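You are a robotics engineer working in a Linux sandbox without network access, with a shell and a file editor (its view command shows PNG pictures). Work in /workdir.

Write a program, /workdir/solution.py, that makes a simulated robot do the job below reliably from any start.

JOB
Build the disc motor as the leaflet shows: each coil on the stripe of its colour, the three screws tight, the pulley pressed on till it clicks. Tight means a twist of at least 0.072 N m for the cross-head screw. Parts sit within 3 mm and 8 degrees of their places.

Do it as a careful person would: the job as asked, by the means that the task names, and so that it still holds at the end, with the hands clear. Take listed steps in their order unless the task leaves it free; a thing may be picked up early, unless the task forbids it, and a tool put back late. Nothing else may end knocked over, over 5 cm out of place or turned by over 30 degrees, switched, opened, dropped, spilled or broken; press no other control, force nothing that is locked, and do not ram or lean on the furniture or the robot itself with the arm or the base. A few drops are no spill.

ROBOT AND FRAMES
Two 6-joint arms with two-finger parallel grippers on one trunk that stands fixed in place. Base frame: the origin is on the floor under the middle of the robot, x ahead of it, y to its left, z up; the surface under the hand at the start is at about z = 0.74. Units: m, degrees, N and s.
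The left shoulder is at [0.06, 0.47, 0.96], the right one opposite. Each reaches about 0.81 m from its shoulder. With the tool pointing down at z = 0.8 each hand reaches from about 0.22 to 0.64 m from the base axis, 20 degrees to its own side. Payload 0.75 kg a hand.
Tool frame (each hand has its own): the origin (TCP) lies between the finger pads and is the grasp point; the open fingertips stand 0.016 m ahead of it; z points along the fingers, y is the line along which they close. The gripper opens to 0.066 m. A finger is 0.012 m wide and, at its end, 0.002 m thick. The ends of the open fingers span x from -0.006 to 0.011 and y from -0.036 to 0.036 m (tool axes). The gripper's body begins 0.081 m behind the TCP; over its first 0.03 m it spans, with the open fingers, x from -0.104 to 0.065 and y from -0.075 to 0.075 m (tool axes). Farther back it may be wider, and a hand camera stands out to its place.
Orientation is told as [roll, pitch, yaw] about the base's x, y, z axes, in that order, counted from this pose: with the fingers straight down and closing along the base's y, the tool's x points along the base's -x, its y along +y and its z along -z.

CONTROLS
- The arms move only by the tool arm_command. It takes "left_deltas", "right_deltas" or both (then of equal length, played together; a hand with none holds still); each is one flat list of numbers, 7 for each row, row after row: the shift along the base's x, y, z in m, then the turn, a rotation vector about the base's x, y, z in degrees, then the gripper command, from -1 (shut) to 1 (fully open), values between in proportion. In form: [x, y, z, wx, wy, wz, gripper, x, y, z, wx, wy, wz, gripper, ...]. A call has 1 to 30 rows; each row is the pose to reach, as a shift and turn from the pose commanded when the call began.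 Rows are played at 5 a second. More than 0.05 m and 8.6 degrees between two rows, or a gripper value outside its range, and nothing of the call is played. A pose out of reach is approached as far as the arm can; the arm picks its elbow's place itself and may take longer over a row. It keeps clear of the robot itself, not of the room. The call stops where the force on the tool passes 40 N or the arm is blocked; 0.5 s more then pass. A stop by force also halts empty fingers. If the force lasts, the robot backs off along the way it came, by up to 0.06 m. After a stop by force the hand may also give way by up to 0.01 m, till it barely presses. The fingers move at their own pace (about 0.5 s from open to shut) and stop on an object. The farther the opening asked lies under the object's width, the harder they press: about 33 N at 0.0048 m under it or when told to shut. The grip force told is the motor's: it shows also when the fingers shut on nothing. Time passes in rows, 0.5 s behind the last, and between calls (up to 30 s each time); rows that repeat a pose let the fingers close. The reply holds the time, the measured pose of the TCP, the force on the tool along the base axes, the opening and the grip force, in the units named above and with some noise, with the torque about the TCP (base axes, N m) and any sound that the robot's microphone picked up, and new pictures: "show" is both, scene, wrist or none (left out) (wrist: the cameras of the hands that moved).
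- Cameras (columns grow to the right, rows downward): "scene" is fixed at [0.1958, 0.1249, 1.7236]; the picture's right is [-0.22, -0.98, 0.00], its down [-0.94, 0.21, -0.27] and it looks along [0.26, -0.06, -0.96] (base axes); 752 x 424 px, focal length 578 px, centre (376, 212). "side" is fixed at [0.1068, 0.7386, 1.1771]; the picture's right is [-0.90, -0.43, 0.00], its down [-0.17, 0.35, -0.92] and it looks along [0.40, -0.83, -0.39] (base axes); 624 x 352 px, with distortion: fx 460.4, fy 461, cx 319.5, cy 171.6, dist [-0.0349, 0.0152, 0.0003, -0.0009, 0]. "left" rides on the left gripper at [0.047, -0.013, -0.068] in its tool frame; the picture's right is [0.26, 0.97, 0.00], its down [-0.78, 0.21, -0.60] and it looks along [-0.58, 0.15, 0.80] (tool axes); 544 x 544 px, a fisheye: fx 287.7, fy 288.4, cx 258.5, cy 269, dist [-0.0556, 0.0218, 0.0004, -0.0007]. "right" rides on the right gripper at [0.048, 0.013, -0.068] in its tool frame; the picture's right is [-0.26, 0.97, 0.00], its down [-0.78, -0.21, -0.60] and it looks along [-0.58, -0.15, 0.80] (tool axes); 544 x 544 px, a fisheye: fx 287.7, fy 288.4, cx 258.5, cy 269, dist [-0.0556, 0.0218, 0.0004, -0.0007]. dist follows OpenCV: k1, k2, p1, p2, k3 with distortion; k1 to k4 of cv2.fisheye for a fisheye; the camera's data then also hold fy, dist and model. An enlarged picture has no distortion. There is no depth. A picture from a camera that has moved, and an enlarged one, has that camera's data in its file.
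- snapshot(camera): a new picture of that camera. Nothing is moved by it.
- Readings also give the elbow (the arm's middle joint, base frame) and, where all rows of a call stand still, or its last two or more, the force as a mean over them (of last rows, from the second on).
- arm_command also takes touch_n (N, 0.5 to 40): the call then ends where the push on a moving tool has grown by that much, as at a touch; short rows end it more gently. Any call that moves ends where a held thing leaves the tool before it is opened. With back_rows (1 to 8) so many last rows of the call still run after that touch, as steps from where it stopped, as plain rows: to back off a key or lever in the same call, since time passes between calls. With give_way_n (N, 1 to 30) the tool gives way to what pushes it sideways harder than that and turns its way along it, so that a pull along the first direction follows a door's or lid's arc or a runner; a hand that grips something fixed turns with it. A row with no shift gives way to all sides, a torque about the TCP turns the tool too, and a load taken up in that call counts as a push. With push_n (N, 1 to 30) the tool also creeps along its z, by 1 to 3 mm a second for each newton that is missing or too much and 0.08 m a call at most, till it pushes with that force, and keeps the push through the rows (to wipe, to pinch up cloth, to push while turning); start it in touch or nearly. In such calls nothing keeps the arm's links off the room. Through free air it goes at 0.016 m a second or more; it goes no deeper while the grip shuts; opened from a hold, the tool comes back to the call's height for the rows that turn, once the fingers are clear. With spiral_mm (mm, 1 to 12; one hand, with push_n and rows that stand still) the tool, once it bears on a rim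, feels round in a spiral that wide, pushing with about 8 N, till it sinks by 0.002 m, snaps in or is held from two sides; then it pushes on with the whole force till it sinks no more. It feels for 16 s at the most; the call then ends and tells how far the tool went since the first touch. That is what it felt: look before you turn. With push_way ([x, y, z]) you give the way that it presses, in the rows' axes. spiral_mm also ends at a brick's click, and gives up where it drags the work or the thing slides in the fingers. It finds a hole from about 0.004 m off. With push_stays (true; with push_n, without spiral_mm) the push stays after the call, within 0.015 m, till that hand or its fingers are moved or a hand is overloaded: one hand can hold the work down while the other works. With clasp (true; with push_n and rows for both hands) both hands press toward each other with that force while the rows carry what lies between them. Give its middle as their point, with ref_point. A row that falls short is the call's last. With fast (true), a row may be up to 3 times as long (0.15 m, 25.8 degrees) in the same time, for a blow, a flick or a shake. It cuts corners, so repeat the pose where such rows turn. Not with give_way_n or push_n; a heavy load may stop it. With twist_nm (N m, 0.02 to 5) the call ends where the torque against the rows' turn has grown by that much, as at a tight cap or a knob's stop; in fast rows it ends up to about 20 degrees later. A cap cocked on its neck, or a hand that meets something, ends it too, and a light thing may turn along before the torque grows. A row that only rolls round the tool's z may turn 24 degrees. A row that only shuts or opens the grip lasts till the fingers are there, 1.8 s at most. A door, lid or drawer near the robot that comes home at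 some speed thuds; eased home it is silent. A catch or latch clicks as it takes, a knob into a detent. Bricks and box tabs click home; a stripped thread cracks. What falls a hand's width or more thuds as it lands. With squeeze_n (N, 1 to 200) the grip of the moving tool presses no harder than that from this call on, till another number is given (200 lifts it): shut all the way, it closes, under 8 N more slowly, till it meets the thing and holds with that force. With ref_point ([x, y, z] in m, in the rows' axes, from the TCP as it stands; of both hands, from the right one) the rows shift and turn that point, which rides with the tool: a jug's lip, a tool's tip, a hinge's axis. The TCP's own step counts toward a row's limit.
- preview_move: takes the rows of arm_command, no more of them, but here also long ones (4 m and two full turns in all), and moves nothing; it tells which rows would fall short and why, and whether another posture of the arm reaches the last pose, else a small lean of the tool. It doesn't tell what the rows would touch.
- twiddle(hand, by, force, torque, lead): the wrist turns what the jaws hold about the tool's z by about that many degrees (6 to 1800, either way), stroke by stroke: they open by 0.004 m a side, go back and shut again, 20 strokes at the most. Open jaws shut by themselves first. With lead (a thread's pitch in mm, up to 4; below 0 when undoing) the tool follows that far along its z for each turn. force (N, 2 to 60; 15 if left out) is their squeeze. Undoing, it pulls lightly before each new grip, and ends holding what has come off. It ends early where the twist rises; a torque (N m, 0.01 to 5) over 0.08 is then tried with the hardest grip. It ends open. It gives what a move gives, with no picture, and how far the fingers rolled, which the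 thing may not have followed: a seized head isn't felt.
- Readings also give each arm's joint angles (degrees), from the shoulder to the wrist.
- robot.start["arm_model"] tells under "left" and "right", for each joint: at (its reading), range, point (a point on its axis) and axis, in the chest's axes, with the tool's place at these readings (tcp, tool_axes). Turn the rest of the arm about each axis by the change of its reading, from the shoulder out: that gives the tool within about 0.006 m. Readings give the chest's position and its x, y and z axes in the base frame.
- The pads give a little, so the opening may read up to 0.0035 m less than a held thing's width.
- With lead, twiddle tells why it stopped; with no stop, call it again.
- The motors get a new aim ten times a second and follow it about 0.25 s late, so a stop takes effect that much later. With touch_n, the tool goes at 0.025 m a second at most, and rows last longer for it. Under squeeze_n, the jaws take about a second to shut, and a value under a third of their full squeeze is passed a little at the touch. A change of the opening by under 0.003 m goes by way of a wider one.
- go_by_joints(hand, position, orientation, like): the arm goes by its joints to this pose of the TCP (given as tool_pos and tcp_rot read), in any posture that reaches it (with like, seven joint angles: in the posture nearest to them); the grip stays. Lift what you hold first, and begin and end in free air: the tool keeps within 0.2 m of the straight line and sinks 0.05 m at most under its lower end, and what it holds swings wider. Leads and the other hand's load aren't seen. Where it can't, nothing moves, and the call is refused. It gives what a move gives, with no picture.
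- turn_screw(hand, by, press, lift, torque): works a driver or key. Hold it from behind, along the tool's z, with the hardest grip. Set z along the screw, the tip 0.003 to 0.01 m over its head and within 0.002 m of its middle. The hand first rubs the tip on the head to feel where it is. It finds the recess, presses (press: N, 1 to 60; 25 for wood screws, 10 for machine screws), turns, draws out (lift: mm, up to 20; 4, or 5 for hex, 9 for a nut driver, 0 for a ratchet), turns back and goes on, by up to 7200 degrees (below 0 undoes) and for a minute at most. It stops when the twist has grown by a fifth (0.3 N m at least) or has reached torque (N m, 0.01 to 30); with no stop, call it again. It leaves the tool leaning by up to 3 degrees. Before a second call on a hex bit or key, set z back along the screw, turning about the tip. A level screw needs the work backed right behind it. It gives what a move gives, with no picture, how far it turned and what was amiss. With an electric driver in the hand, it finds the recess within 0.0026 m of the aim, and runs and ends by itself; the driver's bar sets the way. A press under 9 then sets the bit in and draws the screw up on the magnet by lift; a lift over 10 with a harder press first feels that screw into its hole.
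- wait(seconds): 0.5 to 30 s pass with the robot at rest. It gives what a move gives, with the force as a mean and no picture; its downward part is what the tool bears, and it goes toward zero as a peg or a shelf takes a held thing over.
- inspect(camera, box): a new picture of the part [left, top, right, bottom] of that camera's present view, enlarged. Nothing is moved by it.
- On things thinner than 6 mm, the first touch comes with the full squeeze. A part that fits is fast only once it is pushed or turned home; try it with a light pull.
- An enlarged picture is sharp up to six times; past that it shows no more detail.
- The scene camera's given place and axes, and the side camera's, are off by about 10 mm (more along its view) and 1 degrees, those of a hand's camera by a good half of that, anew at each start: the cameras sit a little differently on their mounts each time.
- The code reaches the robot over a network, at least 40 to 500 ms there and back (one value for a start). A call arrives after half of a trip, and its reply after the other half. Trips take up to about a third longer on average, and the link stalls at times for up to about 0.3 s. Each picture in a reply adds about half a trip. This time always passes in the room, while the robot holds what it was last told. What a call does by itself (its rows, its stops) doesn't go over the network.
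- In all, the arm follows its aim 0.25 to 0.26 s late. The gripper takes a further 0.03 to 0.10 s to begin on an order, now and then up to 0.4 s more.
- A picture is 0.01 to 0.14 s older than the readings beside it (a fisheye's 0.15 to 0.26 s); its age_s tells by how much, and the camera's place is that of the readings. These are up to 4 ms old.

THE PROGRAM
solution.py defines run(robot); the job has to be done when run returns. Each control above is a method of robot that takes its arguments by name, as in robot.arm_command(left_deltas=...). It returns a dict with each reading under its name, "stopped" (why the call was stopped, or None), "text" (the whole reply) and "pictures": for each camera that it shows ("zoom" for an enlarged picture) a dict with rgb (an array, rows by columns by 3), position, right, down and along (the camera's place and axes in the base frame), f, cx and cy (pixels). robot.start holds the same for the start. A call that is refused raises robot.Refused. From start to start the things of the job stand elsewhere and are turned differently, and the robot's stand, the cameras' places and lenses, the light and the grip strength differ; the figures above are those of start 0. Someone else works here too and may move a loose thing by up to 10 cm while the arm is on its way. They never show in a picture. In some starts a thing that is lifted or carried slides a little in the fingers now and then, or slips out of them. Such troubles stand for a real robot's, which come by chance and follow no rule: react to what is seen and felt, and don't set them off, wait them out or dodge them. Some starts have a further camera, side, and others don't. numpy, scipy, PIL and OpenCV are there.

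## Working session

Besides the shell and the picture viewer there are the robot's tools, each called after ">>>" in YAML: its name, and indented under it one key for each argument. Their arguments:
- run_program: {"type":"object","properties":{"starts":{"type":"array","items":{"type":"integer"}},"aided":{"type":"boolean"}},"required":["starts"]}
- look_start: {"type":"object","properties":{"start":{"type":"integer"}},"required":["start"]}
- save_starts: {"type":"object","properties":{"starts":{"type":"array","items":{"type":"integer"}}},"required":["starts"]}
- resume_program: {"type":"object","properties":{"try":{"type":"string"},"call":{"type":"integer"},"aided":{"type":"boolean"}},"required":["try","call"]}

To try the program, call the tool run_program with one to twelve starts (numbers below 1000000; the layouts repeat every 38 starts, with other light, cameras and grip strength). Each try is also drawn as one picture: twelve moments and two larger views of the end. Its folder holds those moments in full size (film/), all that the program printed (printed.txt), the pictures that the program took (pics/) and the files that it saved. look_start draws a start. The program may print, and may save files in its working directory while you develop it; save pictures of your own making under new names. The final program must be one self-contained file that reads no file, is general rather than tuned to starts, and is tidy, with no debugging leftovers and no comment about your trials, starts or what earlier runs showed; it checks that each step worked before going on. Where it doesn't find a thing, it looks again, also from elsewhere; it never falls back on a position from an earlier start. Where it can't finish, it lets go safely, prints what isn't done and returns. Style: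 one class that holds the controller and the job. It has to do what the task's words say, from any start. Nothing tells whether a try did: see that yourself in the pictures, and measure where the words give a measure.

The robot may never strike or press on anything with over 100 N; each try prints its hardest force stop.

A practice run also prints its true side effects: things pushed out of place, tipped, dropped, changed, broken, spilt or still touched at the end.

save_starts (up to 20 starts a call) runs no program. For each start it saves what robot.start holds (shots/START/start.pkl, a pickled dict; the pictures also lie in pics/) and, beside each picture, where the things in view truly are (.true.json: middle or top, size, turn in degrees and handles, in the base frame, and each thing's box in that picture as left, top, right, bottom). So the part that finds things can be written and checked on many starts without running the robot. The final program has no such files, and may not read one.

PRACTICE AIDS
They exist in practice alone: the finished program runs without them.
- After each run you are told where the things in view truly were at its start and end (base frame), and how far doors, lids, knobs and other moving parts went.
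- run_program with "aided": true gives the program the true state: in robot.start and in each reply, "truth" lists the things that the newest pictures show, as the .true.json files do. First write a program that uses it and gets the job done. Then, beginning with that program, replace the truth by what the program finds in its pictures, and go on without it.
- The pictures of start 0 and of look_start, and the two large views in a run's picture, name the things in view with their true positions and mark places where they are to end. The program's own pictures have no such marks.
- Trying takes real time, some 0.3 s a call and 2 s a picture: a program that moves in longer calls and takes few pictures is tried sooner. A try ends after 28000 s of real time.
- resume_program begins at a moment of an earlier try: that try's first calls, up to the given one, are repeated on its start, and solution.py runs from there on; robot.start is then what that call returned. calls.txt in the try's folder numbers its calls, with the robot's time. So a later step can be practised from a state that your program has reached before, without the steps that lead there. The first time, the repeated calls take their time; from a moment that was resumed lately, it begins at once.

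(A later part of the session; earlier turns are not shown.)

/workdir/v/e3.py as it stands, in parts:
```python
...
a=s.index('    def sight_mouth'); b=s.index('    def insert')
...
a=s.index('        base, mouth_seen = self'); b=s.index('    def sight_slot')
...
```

```bash
cd /workdir; cat src/q_put.py
```

```text
    # ------------------------------------------------------------------------------------------------ putting

    def frame(self):
        """What the hand takes its bearings from: the base, with the plate once that is on."""
        plate = [placed(PLATE.shape, spun(0, UP * 60)) for thing in self.things if thing.fitted and thing.kind is PLATE]
        return joined(base_shape(self.stripes), *plate)

    def fitted_faces(self, base, without=None):
        """The faces of the other parts that are in, when the base is seen at this pose."""
        faces = [apply(t.at, t.kind.shape.faces) for t in self.things if t.fitted and t is not without and t.kind is not PLATE]
        return apply(base @ inv(self.base), np.concatenate([np.zeros((0, 3, 3))] + faces))

    def covered(self, view, base=None):
        """The view with the part in the hand, and those that are in a base at this pose, among what hides the frame in it."""
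        held = [apply(view.tool @ view.arm.hold, view.arm.held.kind.shape.faces)] if view.arm.held else []
        return view_with(view, screens=np.concatenate([view.screens] + held + ([] if base is None else [self.fitted_faces(base)])))

    def sight_work(self, arm, *close):
        """Where the base is, as this hand sees it from where it stands. It is looked for further and further from where it
        was, and followed if the board has clearly slid."""
        view, best = self.look(arm), Record(score=0.0)
        whole, level = joined(self.frame(), fixtures_shape(), surface(self.fitted_faces(np.eye(4)))), firmness((6, 6, 1.5), (0.4, 0.4, 4))
        for enough, guesses, firm, searches in ((0.58, [self.base], firmness(3, 0.7), (5, 2.5)),
                                                (0.48, [self.base], firmness(8, 2), (14, 8, 4, 2.5)),
                                                (0.33, around(self.base, 8, 3), level, (7, 5, 4, 3, 2.5)),
                                                (0.33, around(self.base, 10, 10), level, (8, 7, 6, 5, 4, 3, 2.5))):
            rough = best_fit(whole, guesses, [self.covered(view)], firm, searches, 900)
            found = fit(self.frame(), rough.at, [self.covered(v, rough.at) for v in (view, *close)], firmness(1, 0.3), (2, 1.1), 700)
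            self.note(' work', rough.score, found.score, found.count, offset(found.at, self.base) * DEG)
            found.score = (found.score + rough.score) / 2
            best = found if found.score > best.score and found.count > 60 else best
            if best.score > enough:
                slid = offset(best.at, self.base)
                if best.score > 0.45 and (np.linalg.norm(slid[:2]) > 4 or abs(slid[5]) > 0.03):
                    self.follow(self.base, best.at)
                return best.at
        raise RuntimeError("the motor's base can't be made out")

    def follow(self, before, after):
        """Takes note that the board has slid by as much as the base was seen to move; gives the base's pose moved so."""
        shift, turned = (after - before)[:3, 3] * (1, 1, 0), heading(after[:3, 0]) - heading(before[:3, 0])
        base = spun(heading(self.base[:3, 0]) + turned, self.base[:3, 3] + shift)
        move = base @ inv(self.base)
        for thing in self.things:
            if thing.at is not None and off_board(self.base, thing.at[:3, 3]) < 0:
                thing.at = move @ thing.at
        self.furniture, self.fixed = (np.where(off_board(self.base, points)[..., None] < 0, apply(move, points), points)
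                                      for points in (self.furniture, self.fixed))
        self.base = base
        return pose(turn(UP, turned) @ before[:3, :3], before[:3, 3] + shift)

    def reaches(self, arm, at):
        """Whether the arm, not quite stretched, can bring its part to a pose at all as that now sits in the fingers."""
        q = joints_for(arm, at @ inv(arm.hold))
        return q[2] > 0.2 and np.allclose(q, np.clip(q, *JOINT_RANGE), atol=0.02)

    def enter(self, arm, seat, entry):
        """One try at getting the held part into the mouth of its seat, which lies entry higher; tells how deep it got, and
        how far from the middle the arm brought it down."""
        kind = arm.held.kind
        point, mouth = apply(arm.hold, UP * kind.foot), apply(seat, UP * (kind.foot + entry))
        goal = shifted(seat, UP * (entry + 4)) @ inv(arm.hold)
        off, misses = offset(goal, tool_of(arm)), []
        if np.linalg.norm(off[:3]) > 6 or np.linalg.norm(off[3:]) * kind.radius > 0.6:
            self.glide(arm, goal)
        self.settle(arm, point, mouth - UP * 0.5, 0.55, (2, 7))
        self.note(' over', apply(tool_of(arm), point) - mouth, offset(tool_of(arm), goal)[3:] * 57.3)
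        for aim in (4, 6.5):
            misses.append(self.dip(arm, point, mouth - UP * aim) - UP * aim)
            self.note('   dip', misses[-1], np.array(self.reply[arm.hand + '_wrist_force']))
            if -misses[-1][2] > min(2.5, entry / 2):
                break
        return -misses[-1][2], misses[0] * (1, 1, 0)

    def lower(self, arm, seat, until):
        """Takes the held part down along its seat's axis till it is so high over it, or goes no further."""
        point, foot = apply(arm.hold, UP * arm.held.kind.foot), apply(seat, UP * arm.held.kind.foot)
        height, stalls = apply(tool_of(arm), point)[2] - foot[2], 0
        while height > until and stalls < 2:
            target = foot + UP * max(until - 2 - 2 * stalls, height - 6)
            goal = shifted(seat, target - foot) @ inv(arm.hold)
            if np.linalg.norm(offset(goal, tool_of(arm))[3:]) * arm.held.kind.radius > 1.5:
                self.glide(arm, goal, free=False)
            else:
                self.step(arm, np.linalg.solve(self.rates(arm, point), target - apply(tool_of(arm), point)), free=False)
            before, height = height, apply(tool_of(arm), point)[2] - foot[2]
            stalls += before - height < 1
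            self.note('   low', apply(tool_of(arm), point) - foot, np.array(self.reply[arm.hand + '_wrist_force']))

    def release(self, arm):
        """Eases off, lets go of the part, and draws the hand back."""
        thing, gap = arm.held, arm.gap
        self.step(arm, np.zeros(3), free=False)
        arm.held = None
        self.grip(arm, gap + 3.5, gap + 7)
        back = self.backed(arm, tool_of(arm), 35)
        self.glide(arm, back, 18)
        self.grip(arm, self.widest(arm, back, self.obstacles([thing]), gap + 7))

    def sight_mouth(self, view, slot, base, wide):
        """Where the base is, going by what stands round a slot's mouth in a close view, and how well that was seen."""
        step, steps, searches = (6, 3, (4, 3, 2, 1.2, 0.7)) if wide else (2, 1, (1.5, 1, 0.7))
        seat, firm = base @ slot.seat, firmness((0.75 * step, 0.75 * step, 0.4), 0.3)
        found = best_fit(slot.mouth, around(seat, step, steps), [self.covered(view, base)], firm, searches, 400,
                         lambda one: one.score * min(1, one.count / 100))
        self.note(' lug', found.score, found.count, (found.at - seat)[:3, 3])
        return shifted(base, (found.at - seat)[:3, 3]) if found.score > 0.3 else base, found.score

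    def insert(self, arm, end):
        """Brings the held part into its slot, measuring anew for each try; gives the base's pose if it went in. An arm that
        came down wide is aimed against that. The depth at which a screw stalls beside its hole tells how far along the
        camera's sight that was misjudged."""
        slot, kind, bias, lead = end.slot, arm.held.kind, np.zeros(3), np.zeros(3)
        self.travel(arm, shifted(end.seat, UP * (slot.entry + slot.hover)) @ inv(arm.hold))
        for peck in range(14):
            close = self.sight_hold(arm)
            base = self.base if slot is self.holder else self.sight_work(arm, close)
            if slot.mouth:
                base, _ = self.sight_mouth(close, slot, base, slot is self.holder)
            seat = shifted(lined_up(kind, base @ slot.seat, tool_of(arm) @ arm.hold), bias)
            if not self.reaches(arm, shifted(seat, UP * slot.entry)):
                break
            depth, miss = self.enter(arm, shifted(seat, lead + polar(0.45 * math.sqrt(max(peck - 1, 0)), 137.5 * peck)), slot.entry)
            if slot.entry <= 5 and (np.linalg.norm(lead + miss) < 1.5 and (depth > 0.3 * slot.entry or peck > 2) or peck > 6):
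                return base
            lead = np.clip((lead - miss * (np.linalg.norm(miss) > 1.2)) / 2, -3, 3)
            if depth > 2.5:
                self.lower(arm, seat, slot.until)
                self.sight_hold(arm, np.r_[apply(base, self.frame().faces), self.fitted_faces(base)])
                foot = pose(None, UP * kind.foot)
                height, aside, turned = misfit(kind, tool_of(arm) @ arm.hold @ foot, seat @ foot)
                self.note(' in', height, aside, turned)
                if height < slot.entry - 2.5 and aside < 4 and turned < 12:
                    return base
            elif kind is SCREW:
                sight = seat[:3, 3] + UP * 5.9 - close.at[:3, 3]
                bias = sight / -sight[2] * np.clip(-bias[2] + 0.6 * (depth - 0.5), -2.5, 2.5)
                self.note(' bias', bias)
            self.glide(arm, shifted(tool_of(arm), UP * (slot.entry + 7 - misfit(kind, tool_of(arm) @ arm.hold, seat)[0])))
        return None

    def sight_screw(self, arm, slot, base, height):
        """Looks closely at a screw that is up to some height over its slot; gives the base's pose and the head's fit."""
        view = self.look(arm, apply(base @ slot.seat, UP * 8), 24)
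        screw = apply(shifted(base @ slot.seat, UP * height / 2), SCREW.shape.faces)[:0 if slot.thing else None]
        for wide in (False, True):
            seen, mouth = self.sight_mouth(view_with(view, screens=np.r_[view.screens, screw]), slot, base, wide)
            guesses = [shifted(seen @ slot.seat, UP * h) for h in np.arange(0, max(height, 0) + 1, 1.5)]
            found = best_fit(head_shape(), guesses, [self.covered(view)], firmness((0.3, 0.3, 1), 1), (1.5, 1, 0.6), 300)
            self.note(' head', found.score, found.count, np.array(misfit(SCREW, found.at, seen @ slot.seat)), offset(seen, self.base)[:3])
            if found.score > 0.4:
                break
        found.cross, found.missing = cross_angle(view, found.at), mouth > 0.45 and found.count > 100 and found.score < 0.25
        return seen, found

    def sight_slot(self, arm, slot, base, height):
        """Looks closely at a part that is up to some height over its slot; gives the base's pose and the part's fit. It is
        taken to be askew only where that explains the picture clearly better."""
        kind, seat = slot.kind, base @ slot.seat
        if kind is SCREW:
            return self.sight_screw(arm, slot, base, height)
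        view = self.look(arm, seat[:3, 3] + UP * min(kind.top, 8), kind.radius + 16)
        covered = self.covered(view, base)
        covered.screens = np.r_[covered.screens, apply(seat, kind.shape.faces)[:0 if kind is PLATE else None]]
        base = fit(self.frame(), base, [covered], firmness(1.5, 0.2), (2.5, 1.4, 0.8), 500).at
        seat = base @ slot.seat
        frame = base_shape() if kind is PLATE else self.frame()
        view.screens = np.r_[view.screens, apply(base, frame.faces), self.fitted_faces(base, slot.thing)]
        guesses = [shifted(seat, UP * h) @ spun(spin) for h in np.arange(0, height + 1, 1.5)
                   for spin in ((0, 15, 30) if kind is ROTOR else (0,))]
        square, askew = (best_fit(kind.shape, guesses, [view], firm, (2.5, 1.5, 0.9), 300)
                         for firm in (firmness((0.4, 0.4, 1.5), (0.3, 0.3, 5)), firmness((1, 1, 1.5), (3, 3, 5))))
        if max(square.score, askew.score) < 0.42:
            guesses = [at for guess in guesses[::2] for at in around(guess, 3, 2)]
            askew = best_fit(kind.shape, guesses + [askew.at], [view], firmness(2, 3), (2.5, 1.5, 0.9), 300)
        self.note(' slot', square.score, square.count, np.array(misfit(kind, square.at, seat)), askew.score, np.array(misfit(kind, askew.at, seat)), offset(base, self.base)[:3])
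        return base, askew if askew.score > square.score + 0.1 else square

    def check(self, arm, thing, slot, base, sure=0.3):
        """Sees whether a part that was let go in its slot sits right, and takes note of where it is."""
        base, found = self.sight_slot(arm, slot, base, slot.entry + 1)
        height, aside, turned = misfit(thing.kind, found.at, base @ slot.seat)
        thing.at = self.base @ inv(base) @ found.at
        if found.score < sure:
            self.lose(thing, thing.at)
        elif height < {SCREW.name: 7.5, PULLEY.name: 13}.get(thing.kind.name, 1.8) and aside < 2.2 and turned < 6:
            slot.thing, thing.fitted = thing, True

    def set_down(self, arm, end):
        thing = arm.held
        self.travel(arm, shifted(end.tool, UP * 14))
        self.glide(arm, shifted(end.tool, -UP * 2.5), 7, free=False)
        if tool_of(arm)[2, 3] > end.tool[2, 3] + 1.5:
            self.dip(arm, np.zeros(3), end.tool[:3, 3] - UP * 2)
        thing.at, thing.relays, thing.views = settled(self.base, thing.kind, end.seat), thing.relays + 1, []
        self.release(arm)

    def put_aside(self, arm):
        """Puts the screwdriver into its holder; sets anything else down on a free spot, or else back where it came from."""
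        thing = arm.held
        if thing is self.driver and self.stow(arm):
            return
        slots = [slot for slot in sum(self.steps, [self.holder]) if slot.kind is thing.kind]
        end = self.ending(self.stagings(thing, slots, arm)(arm, arm.hold), arm.gap, self.obstacles([thing]))
        self.set_down(arm, end if end.cost < math.inf else Record(seat=thing.at, tool=shifted(thing.at, UP) @ inv(arm.hold)))

    def deliver(self, plan):
        """Takes the part that has been picked up to the best of the plan's endings for the way in which it is held."""
        arm, thing = plan.arm, plan.thing
        self.sight_hold(arm)
        end = self.ending(plan.endings(arm, arm.hold), arm.gap, self.obstacles([thing]))
        if end.cost == math.inf:
            end = plan.end
            if np.linalg.norm(offset(arm.hold, plan.hold) * (1, 1, 1, 40, 40, 40)) > 5:
                raise RuntimeError("the %s sits badly in the fingers" % thing.kind.name)
        if end.slot is None:
            return self.set_down(arm, end)
        if thing is self.driver:
            thing.at = end.seat
            return self.put_aside(arm)
        base = self.insert(arm, end)
        if base is None:
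            raise RuntimeError("%s won't go in" % end.slot.name)
        thing.at, thing.views = self.base @ inv(base) @ tool_of(arm) @ arm.hold, []
        self.release(arm)
        self.check(arm, thing, end.slot, base)
```

```bash
cd /workdir; cat src/r_finish.py src/s_job.py src/z_run.py dev.py
```

```text
    # ------------------------------------------------------------------------------------------------ fastening

    def fan(self, slot):
        """The best arm and range of tool poses for turning a screw by its head. An upright tool only rolls, and opens so
        little that a finger stays over the plate; one that has to lean swings round the screw's axis, with the low corner
        of its fingertips at the head. The camera must see past the rotor's shaft where the strokes begin."""
        top, obstacles, fans = apply(self.base, slot.seat[:3, 3] + UP * 5.9), self.obstacles([slot.thing]), []
        others = self.fitted_faces(self.base, slot.thing)
        for arm, tilt in product(self.arms, (0, 4, 14, 20, 26, 32, 38)):
            way, ways, rolls = heading(top - arm.shoulder), np.arange(-150, 151, 10), tilt <= 4
            lowest = np.array([0 if rolls else 8.5, 0, TIP[2]])
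            point = lowest + tool_axes(0, tilt).T @ (X * np.interp(tilt, (4, 14, 20), (0, 2.5, 1.3)) + UP * 1.5)

            def tool(turned, at, way=way, tilt=tilt, point=point, rolls=rolls):
                rot = tool_axes(way, tilt, -turned) if rolls else tool_axes(way + turned, tilt)
                return pose(rot, at + UP * (1.5 if tilt else 1.8) - rot @ point)

            def cost(turned):
                low = tool(turned, top + UP * 2)
                q = joints_for(arm, low)
                usable = freedom(q) > 2 and strain(q) < 9 and clearance(self.base, obstacles, low, 20)[1] > 4
                return strain(np.r_[q[:5], 0]) + rolls * (max(0, 34 - math.degrees(q[2])) / 4) ** 2 if usable else math.inf
            costs = np.array([cost(turned) for turned in ways])
            starts = [j for j in np.flatnonzero(costs < math.inf)
                      if unhidden(others, apply(tool(ways[j], top), true_camera(arm)[:3, 3]), top + ring(18, 0)).all()]
            fans += [Record(arm=arm, rolls=rolls, tool=tool, point=point, start=ways[j], sweep=int(ways[j] - ways[i]),
                            gap=15 if rolls else 19, cost=300 / (ways[j] - ways[i] - 20) + costs[i:j + 1].max() + tilt / 30
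                            + (tilt / 34) ** 4 + 2 * (not rolls))
                     for j in starts for i in range(j - 3)]
        best = min(fans + [Record(cost=math.inf)], key=lambda fan: fan.cost)
        if best.cost == math.inf:
            raise RuntimeError("%s is out of reach" % slot.name)
        self.note('fan', best.arm.hand, round(angle(best.tool(0, top)[:3, 2], -UP)), best.start, best.sweep, best.cost, np.degrees(joints_for(best.arm, best.tool(best.start, top))).round())
        return best

    def straddle(self, fan, goal):
        """Brings the open fingers to both sides of a screw's head; from above, only once they are well over it."""
        arm, target = fan.arm, apply(goal, fan.point)
        off = offset(tool_of(arm), goal) * (1, 1, 1, 150, 150, 150)
        if off[2] > 6:
            self.glide(arm, shifted(goal, UP * 7))
            self.settle(arm, fan.point, target, 1.0, (4, 10), 3)
        elif np.linalg.norm(off) > 7:
            self.glide(arm, goal)
        self.settle(arm, fan.point, target, 1.2, (-1.0, 1.3), 4)
        self.note(' at head', apply(tool_of(arm), fan.point) - target)

    def stroke(self, fan, at, start, end, opening, **options):
        """Turns the hand about a screw's axis, from one of the fan's angles to another."""
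        arm = fan.arm
        path = [joints_for(arm, fan.tool(turned, at)) for turned in np.linspace(start, end, 2 + int(abs(end - start) / 23.4))]
        if fan.rolls:
            path = [np.r_[joints(arm, arm.read)[:5], q[5]] for q in path[1:]]
        else:
            path = self.eased(arm, [joints_for(arm, fan.tool(turned, at)) for turned in np.linspace(start, end, 25)], 38)
        return self.play(arm, path, opening, free=False, **options)

    def run_down(self, slot):
        """Turns a screw with the fingers, stroke by stroke, till its cross stays put while they slip on it. Fingers that
        slip walk off the head, so near the thread's end the strokes are short and the head is taken in the pads' middle."""
        fan = self.fan(slot)
        arm, thing = fan.arm, slot.thing
        self.take_turn(arm)
        self.travel(arm, fan.tool(fan.start, apply(self.base, slot.seat[:3, 3] + UP * 24)), fan.gap)
        base, height, cross, sweep, held, stays, misses = self.sight_work(arm), 7.0, 0.0, 0, False, 0, 0
        for _ in range(25 + THREAD // fan.sweep):
            seen, found = self.sight_screw(arm, slot, base, height + 1)
            if found.score < 0.35 or misses > 5:
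                break
            base, height = self.follow(base, seen), misfit(SCREW, found.at, seen @ slot.seat)[0]
            thing.at = shifted(self.base @ slot.seat, UP * max(height, 0))
            advance, cross = sweep and sweep - 30 + wrap(cross - found.cross - sweep + 30, 90), found.cross
            slot.run += advance - sweep
            stays = stays + (held and (height < 1.4 or slot.run > THREAD - 80)) if abs(advance) < 12 else 0
            self.note('screw', _, height, cross, advance, slot.run, stays)
            if stays == 2:
                slot.cross = cross
                break
            sweep = np.clip(max(THREAD - 50 - slot.run, (height - 1.6) * 430), 40, fan.sweep)
            at = apply(seen @ slot.seat, UP * (5.7 + max(height - 2, 0))) + polar(0.6 * math.sqrt(misses), 137.5 * misses)
            self.straddle(fan, fan.tool(fan.start, at) @ pose(None, -X * fan.rolls * (2.5 if sweep < 60 else 0.7)))
            reply = self.stroke(fan, at, fan.start, fan.start - sweep, 0, squeeze_n=200)
            held, slot.run = 6.5 < arm.gap < 11 and not reply["stopped"], slot.run + sweep
            self.note(' stroke', int(sweep), arm.gap, reply[arm.hand + '_finger_force'], apply(inv(tool_of(arm)), at + UP * 1.5) - fan.point, apply(tool_of(arm), fan.point) - at - UP * 1.5)
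            if not held:
                misses += 1
                self.glide(arm, shifted(tool_of(arm), UP * 10), opening=fan.gap)
            self.stroke(fan, at + UP * (0.7 if held else 10), fan.start - sweep, fan.start, fan.gap)
        self.glide(arm, shifted(tool_of(arm), UP * 25), 18)
        if found.missing and not sweep:
            slot.thing, slot.run, thing.fitted = None, 0.0, False
            self.lose(thing, thing.at)
        if slot.cross is None:
            raise RuntimeError("%s isn't seen to be down" % slot.name)

    def bite(self, arm, hold, slot):
        """The best pose for the screwdriver, held so, in a screw's cross: one from which the arm can turn it on."""
        seats = [spun(slot.cross + way, apply(self.base, slot.seat[:3, 3] + UP * (7 - DRIVER.foot))) for way in range(0, 360, 90)]
        bites = [Record(slot=slot, seat=seat, tool=seat @ inv(hold),
                        cost=max(self.effort(arm, shifted(seat, UP * up) @ spun(turned) @ inv(hold))
                                 for up, turned in ((18, 0), (0, -20), (0, -40)))) for seat in seats]
        return min(bites, key=lambda bite: bite.cost)

    def bitings(self, slots):
        """Gives what it costs an arm to tighten these screws with the screwdriver, held so that the camera sees its tip."""
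        def endings(arm, hold):
            bites = sorted((self.bite(arm, hold, slot) for slot in slots), key=lambda bite: bite.cost)
            if hold[0, 2] > -0.3 or bites[0].cost == math.inf:
                return []
            return [Record(tool=bites[0].tool, cost=np.mean([min(bite.cost, bites[0].cost + 25) for bite in bites]))]
        return endings

    def twist(self, arm, seat, by):
        """Leans on the screwdriver in a cross and turns it. It wedges there, so it is turned back a little on its way out."""
        def path(*stages):
            return [joints_for(arm, shifted(seat, UP * up) @ spun(-turned) @ inv(arm.hold)) for up, turned in stages]
        self.play(arm, path(*((-4, turned) for turned in np.linspace(0, by, 2 + int(by / 4)))), free=False)
        self.note(' twist', by, np.array(self.reply[arm.hand + '_wrist_force']), np.array(self.reply[arm.hand + '_wrist_torque']), apply(tool_of(arm) @ arm.hold, UP * DRIVER.foot) - apply(seat, UP * DRIVER.foot))
        by = -heading((inv(seat) @ tool_of(arm) @ arm.hold)[:3, 0])
        self.play(arm, path((-2, by - 4), (0, by - 8), (2, by - 8), (3, by - 3), (5, by - 11), (8, by - 7), (13, by - 7)), free=False)

    def drive(self, arm, bite):
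        """Turns a screw that is down on with the screwdriver. Each degree adds about 0.01 N m, so it is tight, with a good
        margin, once its cross is seen to have gone round by 15."""
        self.travel(arm, shifted(bite.tool, UP * 18))
        slot, base = bite.slot, self.sight_work(arm)
        for attempt in range(6):
            self.sight_hold(arm)
            seen, found = self.sight_screw(arm, slot, base, 0)
            if found.score < 0.35:
                raise RuntimeError("%s can't be made out" % slot.name)
            base, cross = self.follow(base, seen), found.cross
            slot.turned += wrap(slot.cross - cross - 20, 90) + 20 if slot.bitten else 0
            slot.cross, slot.fast = cross, slot.turned > 15
            self.note(' cross', cross, slot.turned, self.truths())
            spin = heading(bite.seat[:3, 0])
            seat = spun(spin + wrap(cross - spin + 15, 90) - 15, apply(seen @ slot.seat, UP * (7 - DRIVER.foot)))
            if slot.fast or attempt == 5 or not self.reaches(arm, seat):
                return
            self.enter(arm, shifted(seat, polar(0.6 * math.sqrt(max(attempt - 1, 0)), 137.5 * attempt)), 3)
            slot.bitten = True
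            self.twist(arm, seat, 37 - max(slot.turned, 0))
            self.glide(arm, shifted(bite.seat, UP * 18) @ inv(arm.hold), 25)

    def tighten(self, slots):
        """Fetches the screwdriver, tightens those of these screws that it reaches well as it is held, and puts it back."""
        thing = self.driver
        if thing.at is None:
            return self.search(thing)
        plan = self.plan(thing, self.bitings(slots), 80)
        if plan.cost == math.inf:
            self.lose(thing, thing.at)
            raise RuntimeError("no grip is found for the screwdriver")
        self.note('PLAN driver', plan.arm.hand, plan.cost, plan.grip.width, np.degrees(joints_for(plan.arm, plan.take.tool)).round(), angle(plan.hold[:3, 2], -UP))
        self.holder.thing = None
        if self.take(plan):
            self.sight_hold(plan.arm)
            costs = [self.bite(plan.arm, plan.arm.hold, slot).cost for slot in slots]
            for slot in slots:
                bite = self.bite(plan.arm, plan.arm.hold, slot)
                self.note('BITE', slot.name, bite.cost, np.degrees(joints_for(plan.arm, shifted(bite.tool, UP * 18))).round())
                if bite.cost < min(costs) + 15:
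                    self.drive(plan.arm, bite)
            self.put_aside(plan.arm)

    def stow(self, arm):
        """Puts the screwdriver back into its holder, turned as it was; tells whether it went in."""
        seat = lined_up(DRIVER, self.base @ self.holder.seat, self.driver.at)
        if not self.reaches(arm, seat) or self.insert(arm, Record(slot=self.holder, seat=seat)) is None:
            return False
        self.driver.at, self.holder.thing = seat, self.driver
        self.release(arm)
        return True

    def press(self, slot):
        """Presses the pulley home with the fingertips, harder and harder till it clicks."""
        thing, gap = slot.thing, 20
        obstacles, options = self.obstacles([thing]), []
        for arm, tilt, spin in product(self.arms, range(0, 45, 5), (0, 30, -30, 90, -90)):
            rot = tool_axes(heading(thing.at[:3, 3] - arm.shoulder), tilt, spin * (tilt == 0))
            point = TIP + X * 5.5 * (tilt > 0)
            tool = pose(rot, apply(thing.at, UP * PULLEY.top) - rot @ point)
            options.append(Record(arm=arm, tool=tool, point=point, cost=self.effort(arm, tool)))
        best = cheapest(options, lambda option: self.crowding(option.tool, gap, obstacles), 20)
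        if best.cost == math.inf:
            raise RuntimeError("the pulley is out of reach")
        arm = best.arm
        self.take_turn(arm)
        self.travel(arm, best.tool @ pose(None, -UP * 30), 40)
        base, found = self.sight_slot(arm, slot, self.sight_work(arm), slot.entry)
        top = apply(found.at, UP * PULLEY.top)
        tool = pose(best.tool[:3, :3], top - best.tool[:3, :3] @ best.point)
        self.glide(arm, shifted(tool, UP * 4), opening=gap)
        self.settle(arm, best.point, top, 1.0, (1, 6), 3)
        start, clicked = arm.aim, False
        for depth in range(10, 50, 6):
            reply = self.send(arm, [shifted(start, -UP * (depth - k)) for k in (3, 0)], [gap] * 2)
            clicked = any(sound in reply["text"] for sound in ("click", "snap"))
            self.note(' press', depth, apply(tool_of(arm), best.point) - top, np.array(reply[arm.hand + '_wrist_force']), clicked)
            if clicked or reply["stopped"] or span(apply(tool_of(arm), best.point), top) > 10:
                break
        self.step(arm, np.zeros(3), free=False)
        self.glide(arm, tool @ pose(None, -UP * 30), 18)
        self.grip(arm, 40)
        base, found = self.sight_slot(arm, slot, base, slot.entry)
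        thing.at = self.base @ inv(base) @ found.at
        slot.fast = misfit(PULLEY, found.at, base @ slot.seat)[0] < (2.5 if clicked else 0.5)

    # ------------------------------------------------------------------------------------------------ the job

    def open_points(self, slots):
        return [slot for slot in slots if slot.thing is None or slot.kind in (SCREW, PULLEY) and not slot.fast]

    def fasten(self, slots):
        if slots[0].kind is PULLEY:
            return self.press(slots[0])
        high = [slot for slot in slots if slot.cross is None]
        return self.run_down(high[0]) if high else self.tighten(slots)

    def advance(self, slots):
        """Does the next thing that a step of the leaflet needs."""
        for arm in self.arms:
            if arm.held:
                self.put_aside(arm)
        empty = [slot for slot in slots if slot.thing is None]
        if not empty:
            return self.fasten(self.open_points(slots))
        things = [thing for thing in self.things if not thing.fitted and any(slot.kind is thing.kind for slot in empty)]
        plans = [self.best_plan(thing, [slot for slot in empty if slot.kind is thing.kind]) for thing in things if thing.at is not None]
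        plan = min(plans + [Record(cost=math.inf)], key=lambda plan: plan.cost)
        missing = [thing for thing in things if thing.at is None]
        if missing and (plan.cost == math.inf or missing[0].last is not None):
            return self.search(missing[0], empty)
        if plan.cost == math.inf:
            self.leeway = min(self.leeway + 2.5, 5)
            self.lose(things[0], things[0].at)
            raise RuntimeError("no grip is found for the %s" % things[0].kind.name)
        self.note('PLAN', plan.thing.kind.name, plan.arm.hand, plan.cost, (inv(self.base) @ plan.thing.at)[:3, 3].round(), 'tilt', int(angle(plan.thing.at[:3, 2], UP)), 'w', plan.grip.width, np.degrees(joints_for(plan.arm, plan.take.tool)).round(), np.degrees(joints_for(plan.arm, plan.end.tool)).round(), plan.end.slot.name if plan.end.slot else (inv(self.base) @ plan.end.seat)[:3, 3].round())
        if self.take(plan):
            self.deliver(plan)
            self.leeway = 0.0

    def complete(self, slots):
        """Works at a step of the leaflet till it is done, taking setbacks as they come."""
        for _ in range(10 + 6 * len(slots)):
            if not self.open_points(slots):
                return
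            try:
                self.advance(slots)
            except Exception as setback:
                print("Setback:", setback)
        if self.open_points(slots):
            raise RuntimeError("too many setbacks")

    def withdraw(self):
        """Sets down whatever is still held, and takes both hands away from the work."""
        for arm in sorted(self.arms, key=lambda arm: arm.held is None) * 2:
            try:
                if arm.held:
                    self.put_aside(arm)
                self.park(arm)
            except Exception as setback:
                print("Setback:", setback)

    def build(self):
        try:
            self.take_stock(self.survey())
            for slots in self.steps + [[self.holder]]:
                self.complete(slots)
        except Exception as failure:
            print("Giving up:", failure)
        self.withdraw()
        left = [slot.name + (" (in, but not fast)" if slot.thing else "") for slot in self.open_points(sum(self.steps, []) + [self.holder])]
        print("Not done: " + ", ".join(left) if left else "The motor is built.")


def run(robot):
    MotorBuilder(robot).build()
import pickle, time, traceback, sys, copy, os
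np.set_printoptions(precision=2, suppress=True, linewidth=200)
DEG = np.array([1, 1, 1, 57.296, 57.296, 57.296])
ALLKINDS = {k.name: k for k in KIT}


class Pick(pickle.Pickler):
    def persistent_id(self, o):
        if isinstance(o, Record) and 'grips' in vars(o) and ALLKINDS.get(o.name) is o: return ('kind', o.name)
        if isinstance(o, np.ndarray) and o.ndim == 3 and o.shape[2] == 3 and o.dtype == np.float32 and o.shape[0] > 100:
            return ('rgb', cv2.imencode('.jpg', o.round().astype('u1'), [1, 95])[1].tobytes())


class Unpick(pickle.Unpickler):
    def persistent_load(self, p):
        return ALLKINDS[p[1]] if p[0] == 'kind' else cv2.imdecode(np.frombuffer(p[1], 'u1'), 1).astype(np.float32)


class Dev(MotorBuilder):
    def __init__(self, robot):
        self.n, self.notes, self.shots, self.calls, self.t = 0, open('notes.txt', 'w'), [], [], 0
        self.pic0 = {k: v for k, v in robot.start.get('pictures', {}).items()}
        if RESUME:
            self.robot = robot
            vars(self).update(Unpick(open(RESUME, 'rb')).load())
            robot.start['pictures'] = pickle.load(open(RESUME.rsplit('/', 1)[0] + '/pic0.pkl', 'rb'))
            self.pic0 = robot.start['pictures']; self.shots = []; self.calls = []
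            self.relink()
        else:
            MotorBuilder.__init__(self, robot)
        pickle.dump(self.pic0, open('pic0.pkl', 'wb'))

    def relink(self):
        for old, new in zip(sum(self.steps, []), sum(leaflet_steps(self.stripes), [])):
            vars(old).update({k: v for k, v in vars(new).items() if k not in ('thing', 'fast', 'cross', 'bitten', 'turned', 'run') or k not in vars(old)})
        fresh = MotorBuilder.__new__(MotorBuilder)
        for k, v in EXTRA.items(): vars(self).setdefault(k, v)

    def note(self, *a):
        print('%d t%.0f' % (self.n, self.t), *[round(float(x), 2) if isinstance(x, (float, np.floating)) else x for x in a], file=self.notes, flush=True)

    def truths(self):
        return [(t['yaw'], t['centre']) for t in self.reply.get('truth', []) if ('head screw' in t['name'] or 'driver' in t['name']) and t['centre'][2] > 0.8]

    def call(self, name, **k):
        try:
            r = MotorBuilder.call(self, name, **k)
        except self.robot.Refused as e:
            self.note('REFUSED', name, e); raise
        self.n += 1; self.t = r.get('time_s', self.t); self.reply = {a: b for a, b in r.items() if a != 'pictures'}
        self.calls.append((self.n, name, k, self.reply, [a.aim for a in self.arms]))
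        odd = [l for l in r['text'].split('\n') if any(w in l for w in ('sound', 'hear', 'click', 'thud', 'crack'))]
        if r.get('stopped') or odd:
            self.note('STOP/SOUND', name, r.get('stopped'), odd)
        return r

    def look(self, arm, *a, **k):
        v = MotorBuilder.look(self, arm, *a, **k)
        v.n = self.n; v.held = arm.held and arm.held.kind.name; v.hold = arm.hold; v.why = sys._getframe(1).f_code.co_name
        self.shots.append({**{k: x for k, x in vars(v).items() if k not in ('rgb', 'arm')}, 'hand': arm.hand}); return v

    def advance(self, slots):
        self.checkpoint()
        try:
            return MotorBuilder.advance(self, slots)
        except Exception as e:
            self.note('SETBACK', repr(e), traceback.format_exc() if not isinstance(e, RuntimeError) else ''); raise
        finally:
            if os.path.exists('/workdir/STOP') or time.time() > self.until: raise KeyboardInterrupt('stopped by hand')

    def checkpoint(self, tag=''):
        state = {k: v for k, v in vars(self).items() if k not in ('robot', 'notes', 'shots', 'calls', 'pic0', 'until')}
        Pick(open('state_%d.pkl' % self.n, 'wb')).dump(state); self.note('CHECKPOINT', tag)

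    def dump(self):
        Pick(open('log.pkl', 'wb')).dump(dict(shots=self.shots, calls=self.calls, base=self.base, arms=self.arms, things=self.things, stripes=self.stripes, steps=self.steps))


EXTRA = {}


def run(robot):
    d = Dev(robot); t0, c0 = time.time(), time.process_time(); d.until = t0 + 1e9
    try:
        experiment(d)
    except BaseException:
        d.note('CRASH', traceback.format_exc()); print(traceback.format_exc().strip().split('\n')[-1])
    d.dump(); print('real %.0f cpu %.0f robot %.0f calls %d' % (time.time() - t0, time.process_time() - c0, d.t, d.n))
```

```bash
cd /workdir; for d in runs/03[4-7]*; do echo $d $(ls $d/pics 2>/dev/null | wc -l) $(ls $d/film 2>/dev/null | wc -l); done; du -sh runs; cat v/y5.py; echo ------; cat v/y6.py; echo -----; cat v/y4.py; ls shots | head -50; df -h /workdir
```

```text
runs/034_start26 0 0
runs/034_start27 0 0
runs/034_start28 0 0
runs/034_start29 0 0
runs/034_start30 0 0
runs/034_start31 0 0
runs/034_start32 0 0
runs/034_start33 0 0
runs/034_start34 0 0
runs/034_start35 0 0
runs/034_start36 0 0
runs/034_start37 0 0
runs/035_start38 0 0
runs/035_start39 0 0
runs/035_start40 0 0
runs/035_start43 0 0
runs/035_start47 0 0
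runs/035_start48 0 0
runs/035_start64 0 0
runs/035_start66 0 0
runs/035_start67 0 0
runs/035_start68 0 0
runs/035_start69 0 0
runs/035_start70 0 0
runs/036_start105 0 0
runs/036_start86 0 0
runs/037_start124 0 0
runs/037_start143 0 0
runs/037_start41 0 0
runs/037_start42 0 0
runs/037_start44 0 0
runs/037_start45 0 0
runs/037_start46 0 0
runs/037_start49 0 0
runs/037_start50 0 0
runs/037_start51 0 0
runs/037_start52 0 0
runs/037_start53 0 0
3.2G	runs
exec(open('/workdir/lib.py').read())
ims=[];lab=[]
import re
for run in ('037_start41','037_start53'):
    N=[l.split() for l in open('runs/%s/notes.txt'%run)]
    ns=[int(w[0]) for w in N if len(w)>7 and w[2]=='screw' and w[-1]=='2']+[int(w[0]) for w in N if len(w)>3 and w[2]=='cross']
    L=getrun(run,ns); V={v.n:v for v in L.views}
    for k in range(3):
      for n in (ns[k],ns[3+2*k],ns[4+2*k]):
        v=V[n]; slot=L.steps[5][k]
        c=apply(L.base@slot.seat,UP*9.4)
        # top view of the head
        g=np.linspace(-7,7,240); P=grid_of(g[::-1],g[::-1],0)+c
        px=project(v,P.reshape(-1,3)).reshape(240,240,2).astype(np.float32)
        im=cv2.remap(((v.raw[...,::-1]/255.)**.6*255).astype('u1'),px[...,0],px[...,1],cv2.INTER_CUBIC)
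        ims.append(im); lab.append('%d el%d'%(n,90-angle(v.at[:3,3]-c,UP)))
tile(ims,6,labels=lab)
------
import re,sys
T={41:(-85,-99,-20),42:(154,161,156),44:(177,135,159),45:(-4,95,64),46:(61,-104,37),50:(-87,83,-84),51:(-163,44,-21),52:(144,-98,46),53:(94,131,-132),124:(-16,81,156),143:(144,-171,155)}
wrap=lambda d,p:(d+p/2)%p-p/2
for s,t in T.items():
    down=[];cur=None;meas={}
    for l in open('runs/037_start%d/notes.txt'%s):
        w=l.split()
        if len(w)>7 and w[2]=='screw' and w[-1]=='2': down.append((float(w[5]),float(w[7])))
        if len(w)>3 and w[2]=='BITE': cur=int(w[6])//120
        if len(w)>3 and w[2]=='cross': meas.setdefault(cur,[]).append(float(w[3]))
        if len(w)>3 and w[2]=='PLAN' and w[3]=='driver': pitch=w[-1]
    print(s,pitch[:4],' | '.join('run %d down %5.1f first %+5.1f true turn %5.1f last err %+5.1f'%(d[1],d[0],wrap(meas[k][0]-d[0],90),wrap(d[0]-t[k]-20,90)+20,wrap(meas[k][-1]-t[k],90)) for k,d in enumerate(down)))
-----
import glob,re,sys,numpy as np
np.set_printoptions(precision=1,suppress=True,linewidth=200)
def vec(l): return [np.array([float(x) for x in m.split()]) for m in re.findall(r'\[([^\]]*)\]',l)]
for run in sorted(glob.glob('/workdir/runs/03[57]_start*')):
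    on=False; row=None; last=0
    for l in open(run+'/notes.txt'):
        w=l.split()
        if len(w)<3: continue
        if w[2]=='PLAN': on=w[3]=='driver'; row=None
        if not on: continue
        if w[2]=='BITE': row=None
        if w[2]=='lug': lug=vec(l)[0]
        if w[2]=='head': head=vec(l)[0]
        if w[2]=='cross':
            if row and row['dips']: print(run[-3:],row['n'],'lug',row['lug'],'head',row['head'][:2],'dips',*row['dips'],'tw',row['tw'],'turned %.0f'%(float(w[4])-row['t']))
            row=dict(n=w[0],lug=lug,head=head,dips=[],t=float(w[4]),tw=None)
        if w[2]=='dip' and row: row['dips'].append(vec(l)[0])
        if w[2]=='twist' and row: row['tw']=vec(l)[2]
0
1
10
11
12
13
14
15
16
17
18
19
2
20
21
22
23
24
25
3
4
5
6
7
8
9
Filesystem      Size  Used Avail Use% Mounted on
/dev/vda        252G  4.9G   77G   6% /
```

```bash
cd /workdir; grep -n -A70 'PLAN driver' runs/037_start53/notes.txt | cut -c1-220 | head -150; cat runs/037_start53/printed.txt; for s in 41 42 44 45 46 49 50 51 52 53 124 143; do tail -n 40 runs/037_start$s/printed.txt | grep real; done
```

```text
773:829 t1451 PLAN driver right 2.72 32.2 [  24.  -56.   97.    9.   68. -163.] 20.0
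774-832 t1456 examine 2 screwdriver right 0.81 169 [1.25 3.12 0.1 ] [-0.  0.  1.]
775-833 t1459  at grip [ 1.01 -1.04 -0.22] [-0.02 -0.13 -0.19]
776-834 t1460  gap 30.2 32.2 33.0
777-835 t1463  gap 30.2 32.2
778-836 t1463  hold 0.77 438 [ 0.79 -0.63 -1.03  1.36 -0.01 -0.02]
779-836 t1463 BITE the screw at 0 degrees 2.49 [ 39. -36.  43.   4.  62.   8.]
780-839 t1486  work 0.73 0.75 511 [ 2.93  1.54 -0.03 -0.17 -0.16 -0.85]
781-840 t1486  hold 0.75 442 [ 0.26 -0.06  0.28 -0.07  0.28  0.01]
782-841 t1486  lug 0.66 240 [ 0.28 -0.41 -0.31]
783-841 t1486  head 0.82 86 [0.84 0.25 0.57] [ 3.21  1.12 -0.34]
784-841 t1486  cross 25.97 0.0 []
785-843 t1490      settle [ 0.38  0.71 -1.31] [0.38 0.   1.  ] [0.4  1.68 1.65] [1. 1. 1.]
786-844 t1492      settle [-0.55  0.78 -0.01] [0.95 0.   0.16] [ 0.71 -0.    0.  ] [1. 1. 1.]
787-845 t1493      settle [-0.8   0.   -0.78] [0.46 0.   0.48] [ 1.25 -0.    3.17] [1. 1. 1.]
788-846 t1494      settle [1.   1.21 1.79] [0.42 0.   1.12] [1.48 0.   0.65] [1. 1. 1.]
789-847 t1495      settle [-0.33 -0.2   1.65] [0.02 0.   0.74] [0.   0.17 0.16] [1. 1. 1.]
790-847 t1495  over [ 0.33 -0.08  2.38] [-0.37 -0.09 -0.05]
791-848 t1496    dip [ 0.17 -0.05 -1.02] [-2.9 -2.4 -3.9]
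792-849 t1498    dip [ 0.16 -0.12 -0.81] [-4.2 -4.  -0.2]
793-850 t1501  twist 37.0 [-15.7 -14.7  -4.7] [ 0.17 -0.39  0.37] [ 0.27 -0.64  2.26]
794-853 t1506  hold 0.75 439 [-0.25  0.11  0.03 -0.2  -0.46 -0.02]
795-854 t1506  lug 0.7 241 [-0.33 -0.09 -0.28]
796-854 t1506  head 0.83 116 [0.73 0.15 0.11] [ 2.6   1.44 -0.31]
797-854 t1506  cross 0.49 25.48 []
798-854 t1506 BITE the screw at 120 degrees 0.97 [ 49. -43.  56.   2.  57.  12.]
799-857 t1510  work 0.62 0.72 412 [ 2.95  2.66  0.49  0.14  0.05 -1.23]
800-858 t1510  hold 0.81 430 [ 0.07  0.11 -0.18 -0.21 -0.15 -0.69]
801-859 t1510  lug 0.56 307 [ 0.43  0.38 -0.97]
802-859 t1510  head 0.93 83 [0.85 0.34 0.33] [ 3.39  3.03 -0.49]
803-859 t1510  cross -3.25 0.0 []
804-861 t1517      settle [-0.03  0.85  0.63] [0.57 0.   0.44] [0.82 0.   3.88] [1. 1. 1.]
805-862 t1519      settle [-0.88 -1.03 -1.48] [0.27 0.   1.01] [-0.   -0.    2.36] [1. 1. 1.]
806-863 t1520      settle [0.61 0.71 1.01] [0.03 0.   0.7 ] [-0.  -0.   0.1] [1. 1. 1.]
807-864 t1521      settle [0.36 0.46 2.52] [0.17 0.   0.1 ] [-0.    1.51  0.  ] [1.  1.  1.3]
808-864 t1521  over [0.67 1.04 4.27] [ 0.3  -0.11 -0.16]
809-865 t1522    dip [-1.34 -0.33  1.08] [-3.9 -5.9  0.3]
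810-866 t1524    dip [-1.12 -0.16  0.28] [-2.9 -4.8  1.1]
811-867 t1527  twist 37.0 [-14.8 -21.6  -2. ] [ 0.05 -0.13  0.07] [ 2.93 -1.78  3.67]
812-870 t1534  hold 0.78 440 [ 1.15 -0.07 -0.54 -0.06  2.71 -0.26]
813-871 t1534  lug 0.58 304 [-0.16 -0.42 -0.6 ]
814-871 t1534  head 0.87 44 [0.45 0.24 0.3 ] [ 2.79  2.24 -0.12]
815-871 t1534  cross 21.83 64.92 []
816-871 t1534 BITE the screw at 240 degrees 0.79 [ 35. -57.  80.  22.  50. -41.]
817-874 t1538  work 0.75 0.81 237 [ 2.01  2.06 -0.23 -0.18 -0.16 -1.25]
818-875 t1538  hold 0.73 439 [-0.13  0.04 -0.05  0.13 -0.28  0.29]
819-876 t1538  lug 0.71 241 [0.34 0.17 0.1 ]
820-876 t1538  head 0.89 137 [0.52 0.21 0.49] [ 2.35  2.23 -0.13]
821-876 t1538  cross -19.37 0.0 []
822-878 t1542      settle [2.73 1.63 2.76] [0.03 0.   2.46] [-0.   -0.    1.08] [1. 1. 1.]
823-879 t1544      settle [-0.31  0.29 -2.48] [0.44 0.   0.56] [-0.04  0.52  0.41] [1. 1. 1.]
824-879 t1544  over [1.25 0.76 5.27] [0.02 0.01 0.36]
825-880 t1545    dip [ 0.53 -0.63 -1.04] [ 1.6  1.7 -0.2]
826-881 t1546    dip [ 0.5  -0.6  -1.06] [-5.3 -3.9 -1.5]
827-882 t1549  twist 37.0 [2.2 1.8 3.3] [-0.13 -0.13  0.42] [2.79 1.18 1.89]
828-885 t1554  hold 0.75 443 [ 0.3  -0.11 -0.09 -0.    0.32  0.18]
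829-886 t1554  lug 0.72 229 [ 0.04 -0.02  0.18]
830-886 t1554  head 0.92 95 [0.65 0.23 0.44] [ 2.05  2.04 -0.04]
831-886 t1554  cross 42.41 28.23 []
832-889 t1570  hold 0.76 442 [-0.36  0.24 -0.13  0.08 -0.47  0.68]
833-889 t1570  lug 0.79 320 [ 0.41  3.05 -0.62]
834-891 t1574      settle [0.19 1.04 0.26] [0.92 0.   0.48] [0.51 0.   2.96] [1. 1. 1.]
835-892 t1575      settle [-1.48  0.08 -0.59] [0.58 0.   1.04] [ 0.27 -0.    0.03] [1. 1. 1.]
836-893 t1577      settle [-1.26  0.44 -0.44] [0.85 0.   0.76] [ 0.18 -0.    0.09] [1.9 1.  1.3]
837-894 t1578      settle [-1.09  0.79 -0.31] [1.12 0.   0.53] [ 0.88  0.   -0.91] [2.8 1.  1.6]
838-895 t1579      settle [-1.   -0.02 -0.41] [0.32 0.   0.73] [ 0.39 -0.    3.06] [1.  1.  1.9]
839-895 t1579  over [1.23 0.49 3.38] [-0.17 -0.18  0.19]
840-896 t1580    dip [-0.99 -0.6  -2.93] [-4.3 -1.9 -1.1]
841-897 t1581    low [ 0.38 -0.07 34.23] [-7.2 -3.8 -1.5]
842-898 t1583    low [ 1.03  0.23 27.52] [ 3.9  2.  -1.4]
843-899 t1584    low [ 1.09  0.86 20.64] [ 0.4  0.7 -1.6]
The motor is built.
real 3845 cpu 214 robot 1698 calls 978
real 4659 cpu 523 robot 2213 calls 1261
real 5717 cpu 213 robot 2604 calls 1188
real 3219 cpu 199 robot 1543 calls 904
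real 3126 cpu 186 robot 1543 calls 861
real 4128 cpu 198 robot 1765 calls 1009
real 3362 cpu 1043 robot 1706 calls 840
real 4839 cpu 239 robot 1965 calls 1071
real 4374 cpu 182 robot 1787 calls 1018
real 4116 cpu 222 robot 1992 calls 1081
real 3845 cpu 214 robot 1698 calls 978
real 3072 cpu 161 robot 1446 calls 858
real 4015 cpu 440 robot 1883 calls 936
```

```bash
cd /workdir; ls -la v/*.png pics | head -20; for d in runs/036* runs/033* runs/032* runs/031*; do echo $d $(grep real $d/printed.txt); done; find runs -name '*.png' | grep -v film.png | wc -l; nproc; free -g
```

```text
-rw-r--r-- 1 agent agent 1149479 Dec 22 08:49 v/a.png
-rw-r--r-- 1 agent agent  652855 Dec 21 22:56 v/b.png
-rw-r--r-- 1 agent agent 2900343 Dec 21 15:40 v/c.png
-rw-r--r-- 1 agent agent 1327625 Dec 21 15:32 v/d.png

pics:
total 8
drwxr-xr-x 2 agent agent 4096 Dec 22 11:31 .
drwxr-xr-x 9 agent agent 4096 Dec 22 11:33 ..
runs/036_start105 real 223 cpu 31 robot 164 calls 83
runs/036_start86 real 232 cpu 35 robot 166 calls 78
runs/033_start0 real 1012 cpu 83 robot 413 calls 222
runs/033_start1 real 1693 cpu 70 robot 622 calls 332
runs/033_start10 real 741 cpu 64 robot 325 calls 205
runs/033_start11 real 2644 cpu 98 robot 799 calls 394
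runs/033_start13 real 999 cpu 71 robot 341 calls 192
runs/033_start16 real 2081 cpu 79 robot 648 calls 385
runs/033_start19 real 1208 cpu 92 robot 471 calls 244
runs/033_start20 real 1204 cpu 150 robot 461 calls 211
runs/033_start21 real 1172 cpu 92 robot 445 calls 215
runs/033_start22 real 1547 cpu 131 robot 638 calls 259
runs/033_start5 real 2513 cpu 108 robot 756 calls 352
runs/033_start9 real 2591 cpu 63 robot 707 calls 314
runs/032_start0 real 353 cpu 46 robot 111 calls 39
runs/032_start1 real 356 cpu 52 robot 119 calls 39
runs/032_start10 real 357 cpu 55 robot 117 calls 39
runs/032_start11 real 317 cpu 39 robot 114 calls 39
runs/032_start13 real 377 cpu 52 robot 113 calls 39
runs/032_start16 real 311 cpu 44 robot 111 calls 39
runs/032_start19 real 380 cpu 52 robot 115 calls 39
runs/032_start20 real 303 cpu 42 robot 118 calls 39
runs/032_start21 real 369 cpu 44 robot 120 calls 39
runs/032_start22 real 347 cpu 47 robot 132 calls 39
runs/032_start5 real 352 cpu 55 robot 113 calls 39
runs/032_start9 real 359 cpu 44 robot 119 calls 38
runs/031_start0 real 3467 cpu 62 robot 820 calls 505
runs/031_start1 real 448 cpu 35 robot 196 calls 95
runs/031_start2 real 810 cpu 38 robot 287 calls 151
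runs/031_start22 real 867 cpu 49 robot 350 calls 143
runs/031_start5 real 2784 cpu 76 robot 669 calls 335
runs/031_start9 real 3006 cpu 56 robot 704 calls 341
3
2
               total        used        free      shared  buff/cache   available
Mem:               3           0           3           0           0           3
Swap:              0           0           0
```

View /workdir/v/a.png

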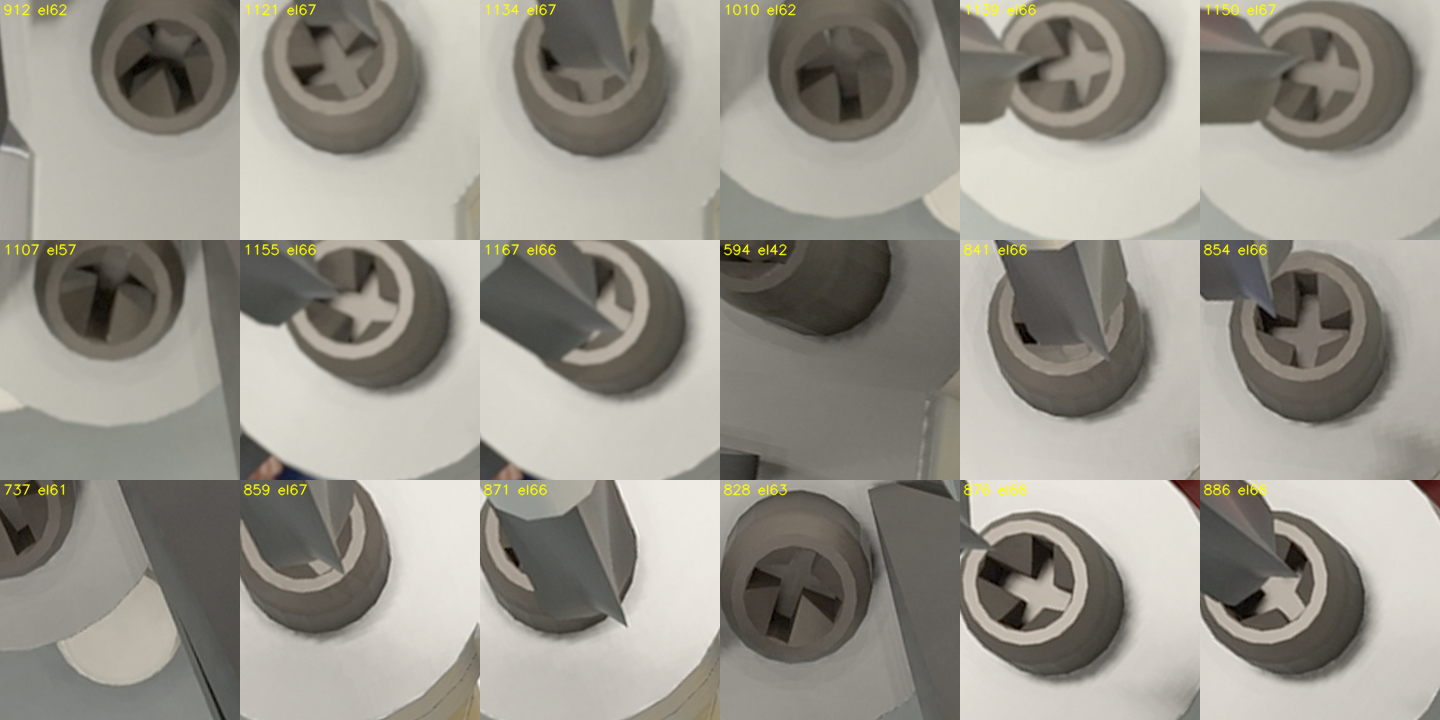

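```bash
cd /workdir; cp v/a.png v/heads.png; python3 -c "
import cv2,numpy as np
im=cv2.imread('v/heads.png'); T=[im[240*(i//6):240*(i//6+1),240*(i%6):240*(i%6+1)] for i in range(18)]
S=[cv2.resize(T[i][y:y+160,x:x+160],None,fx=3,fy=3,interpolation=cv2.INTER_CUBIC) for i,x,y in ((0,80,0),(1,20,0),(4,35,0),(11,25,15),(15,0,45),(16,0,30))]
cv2.imwrite('v/a.png',np.vstack([np.hstack(S[:3]),np.hstack(S[3:])]))"
```

```text
(no output)
```

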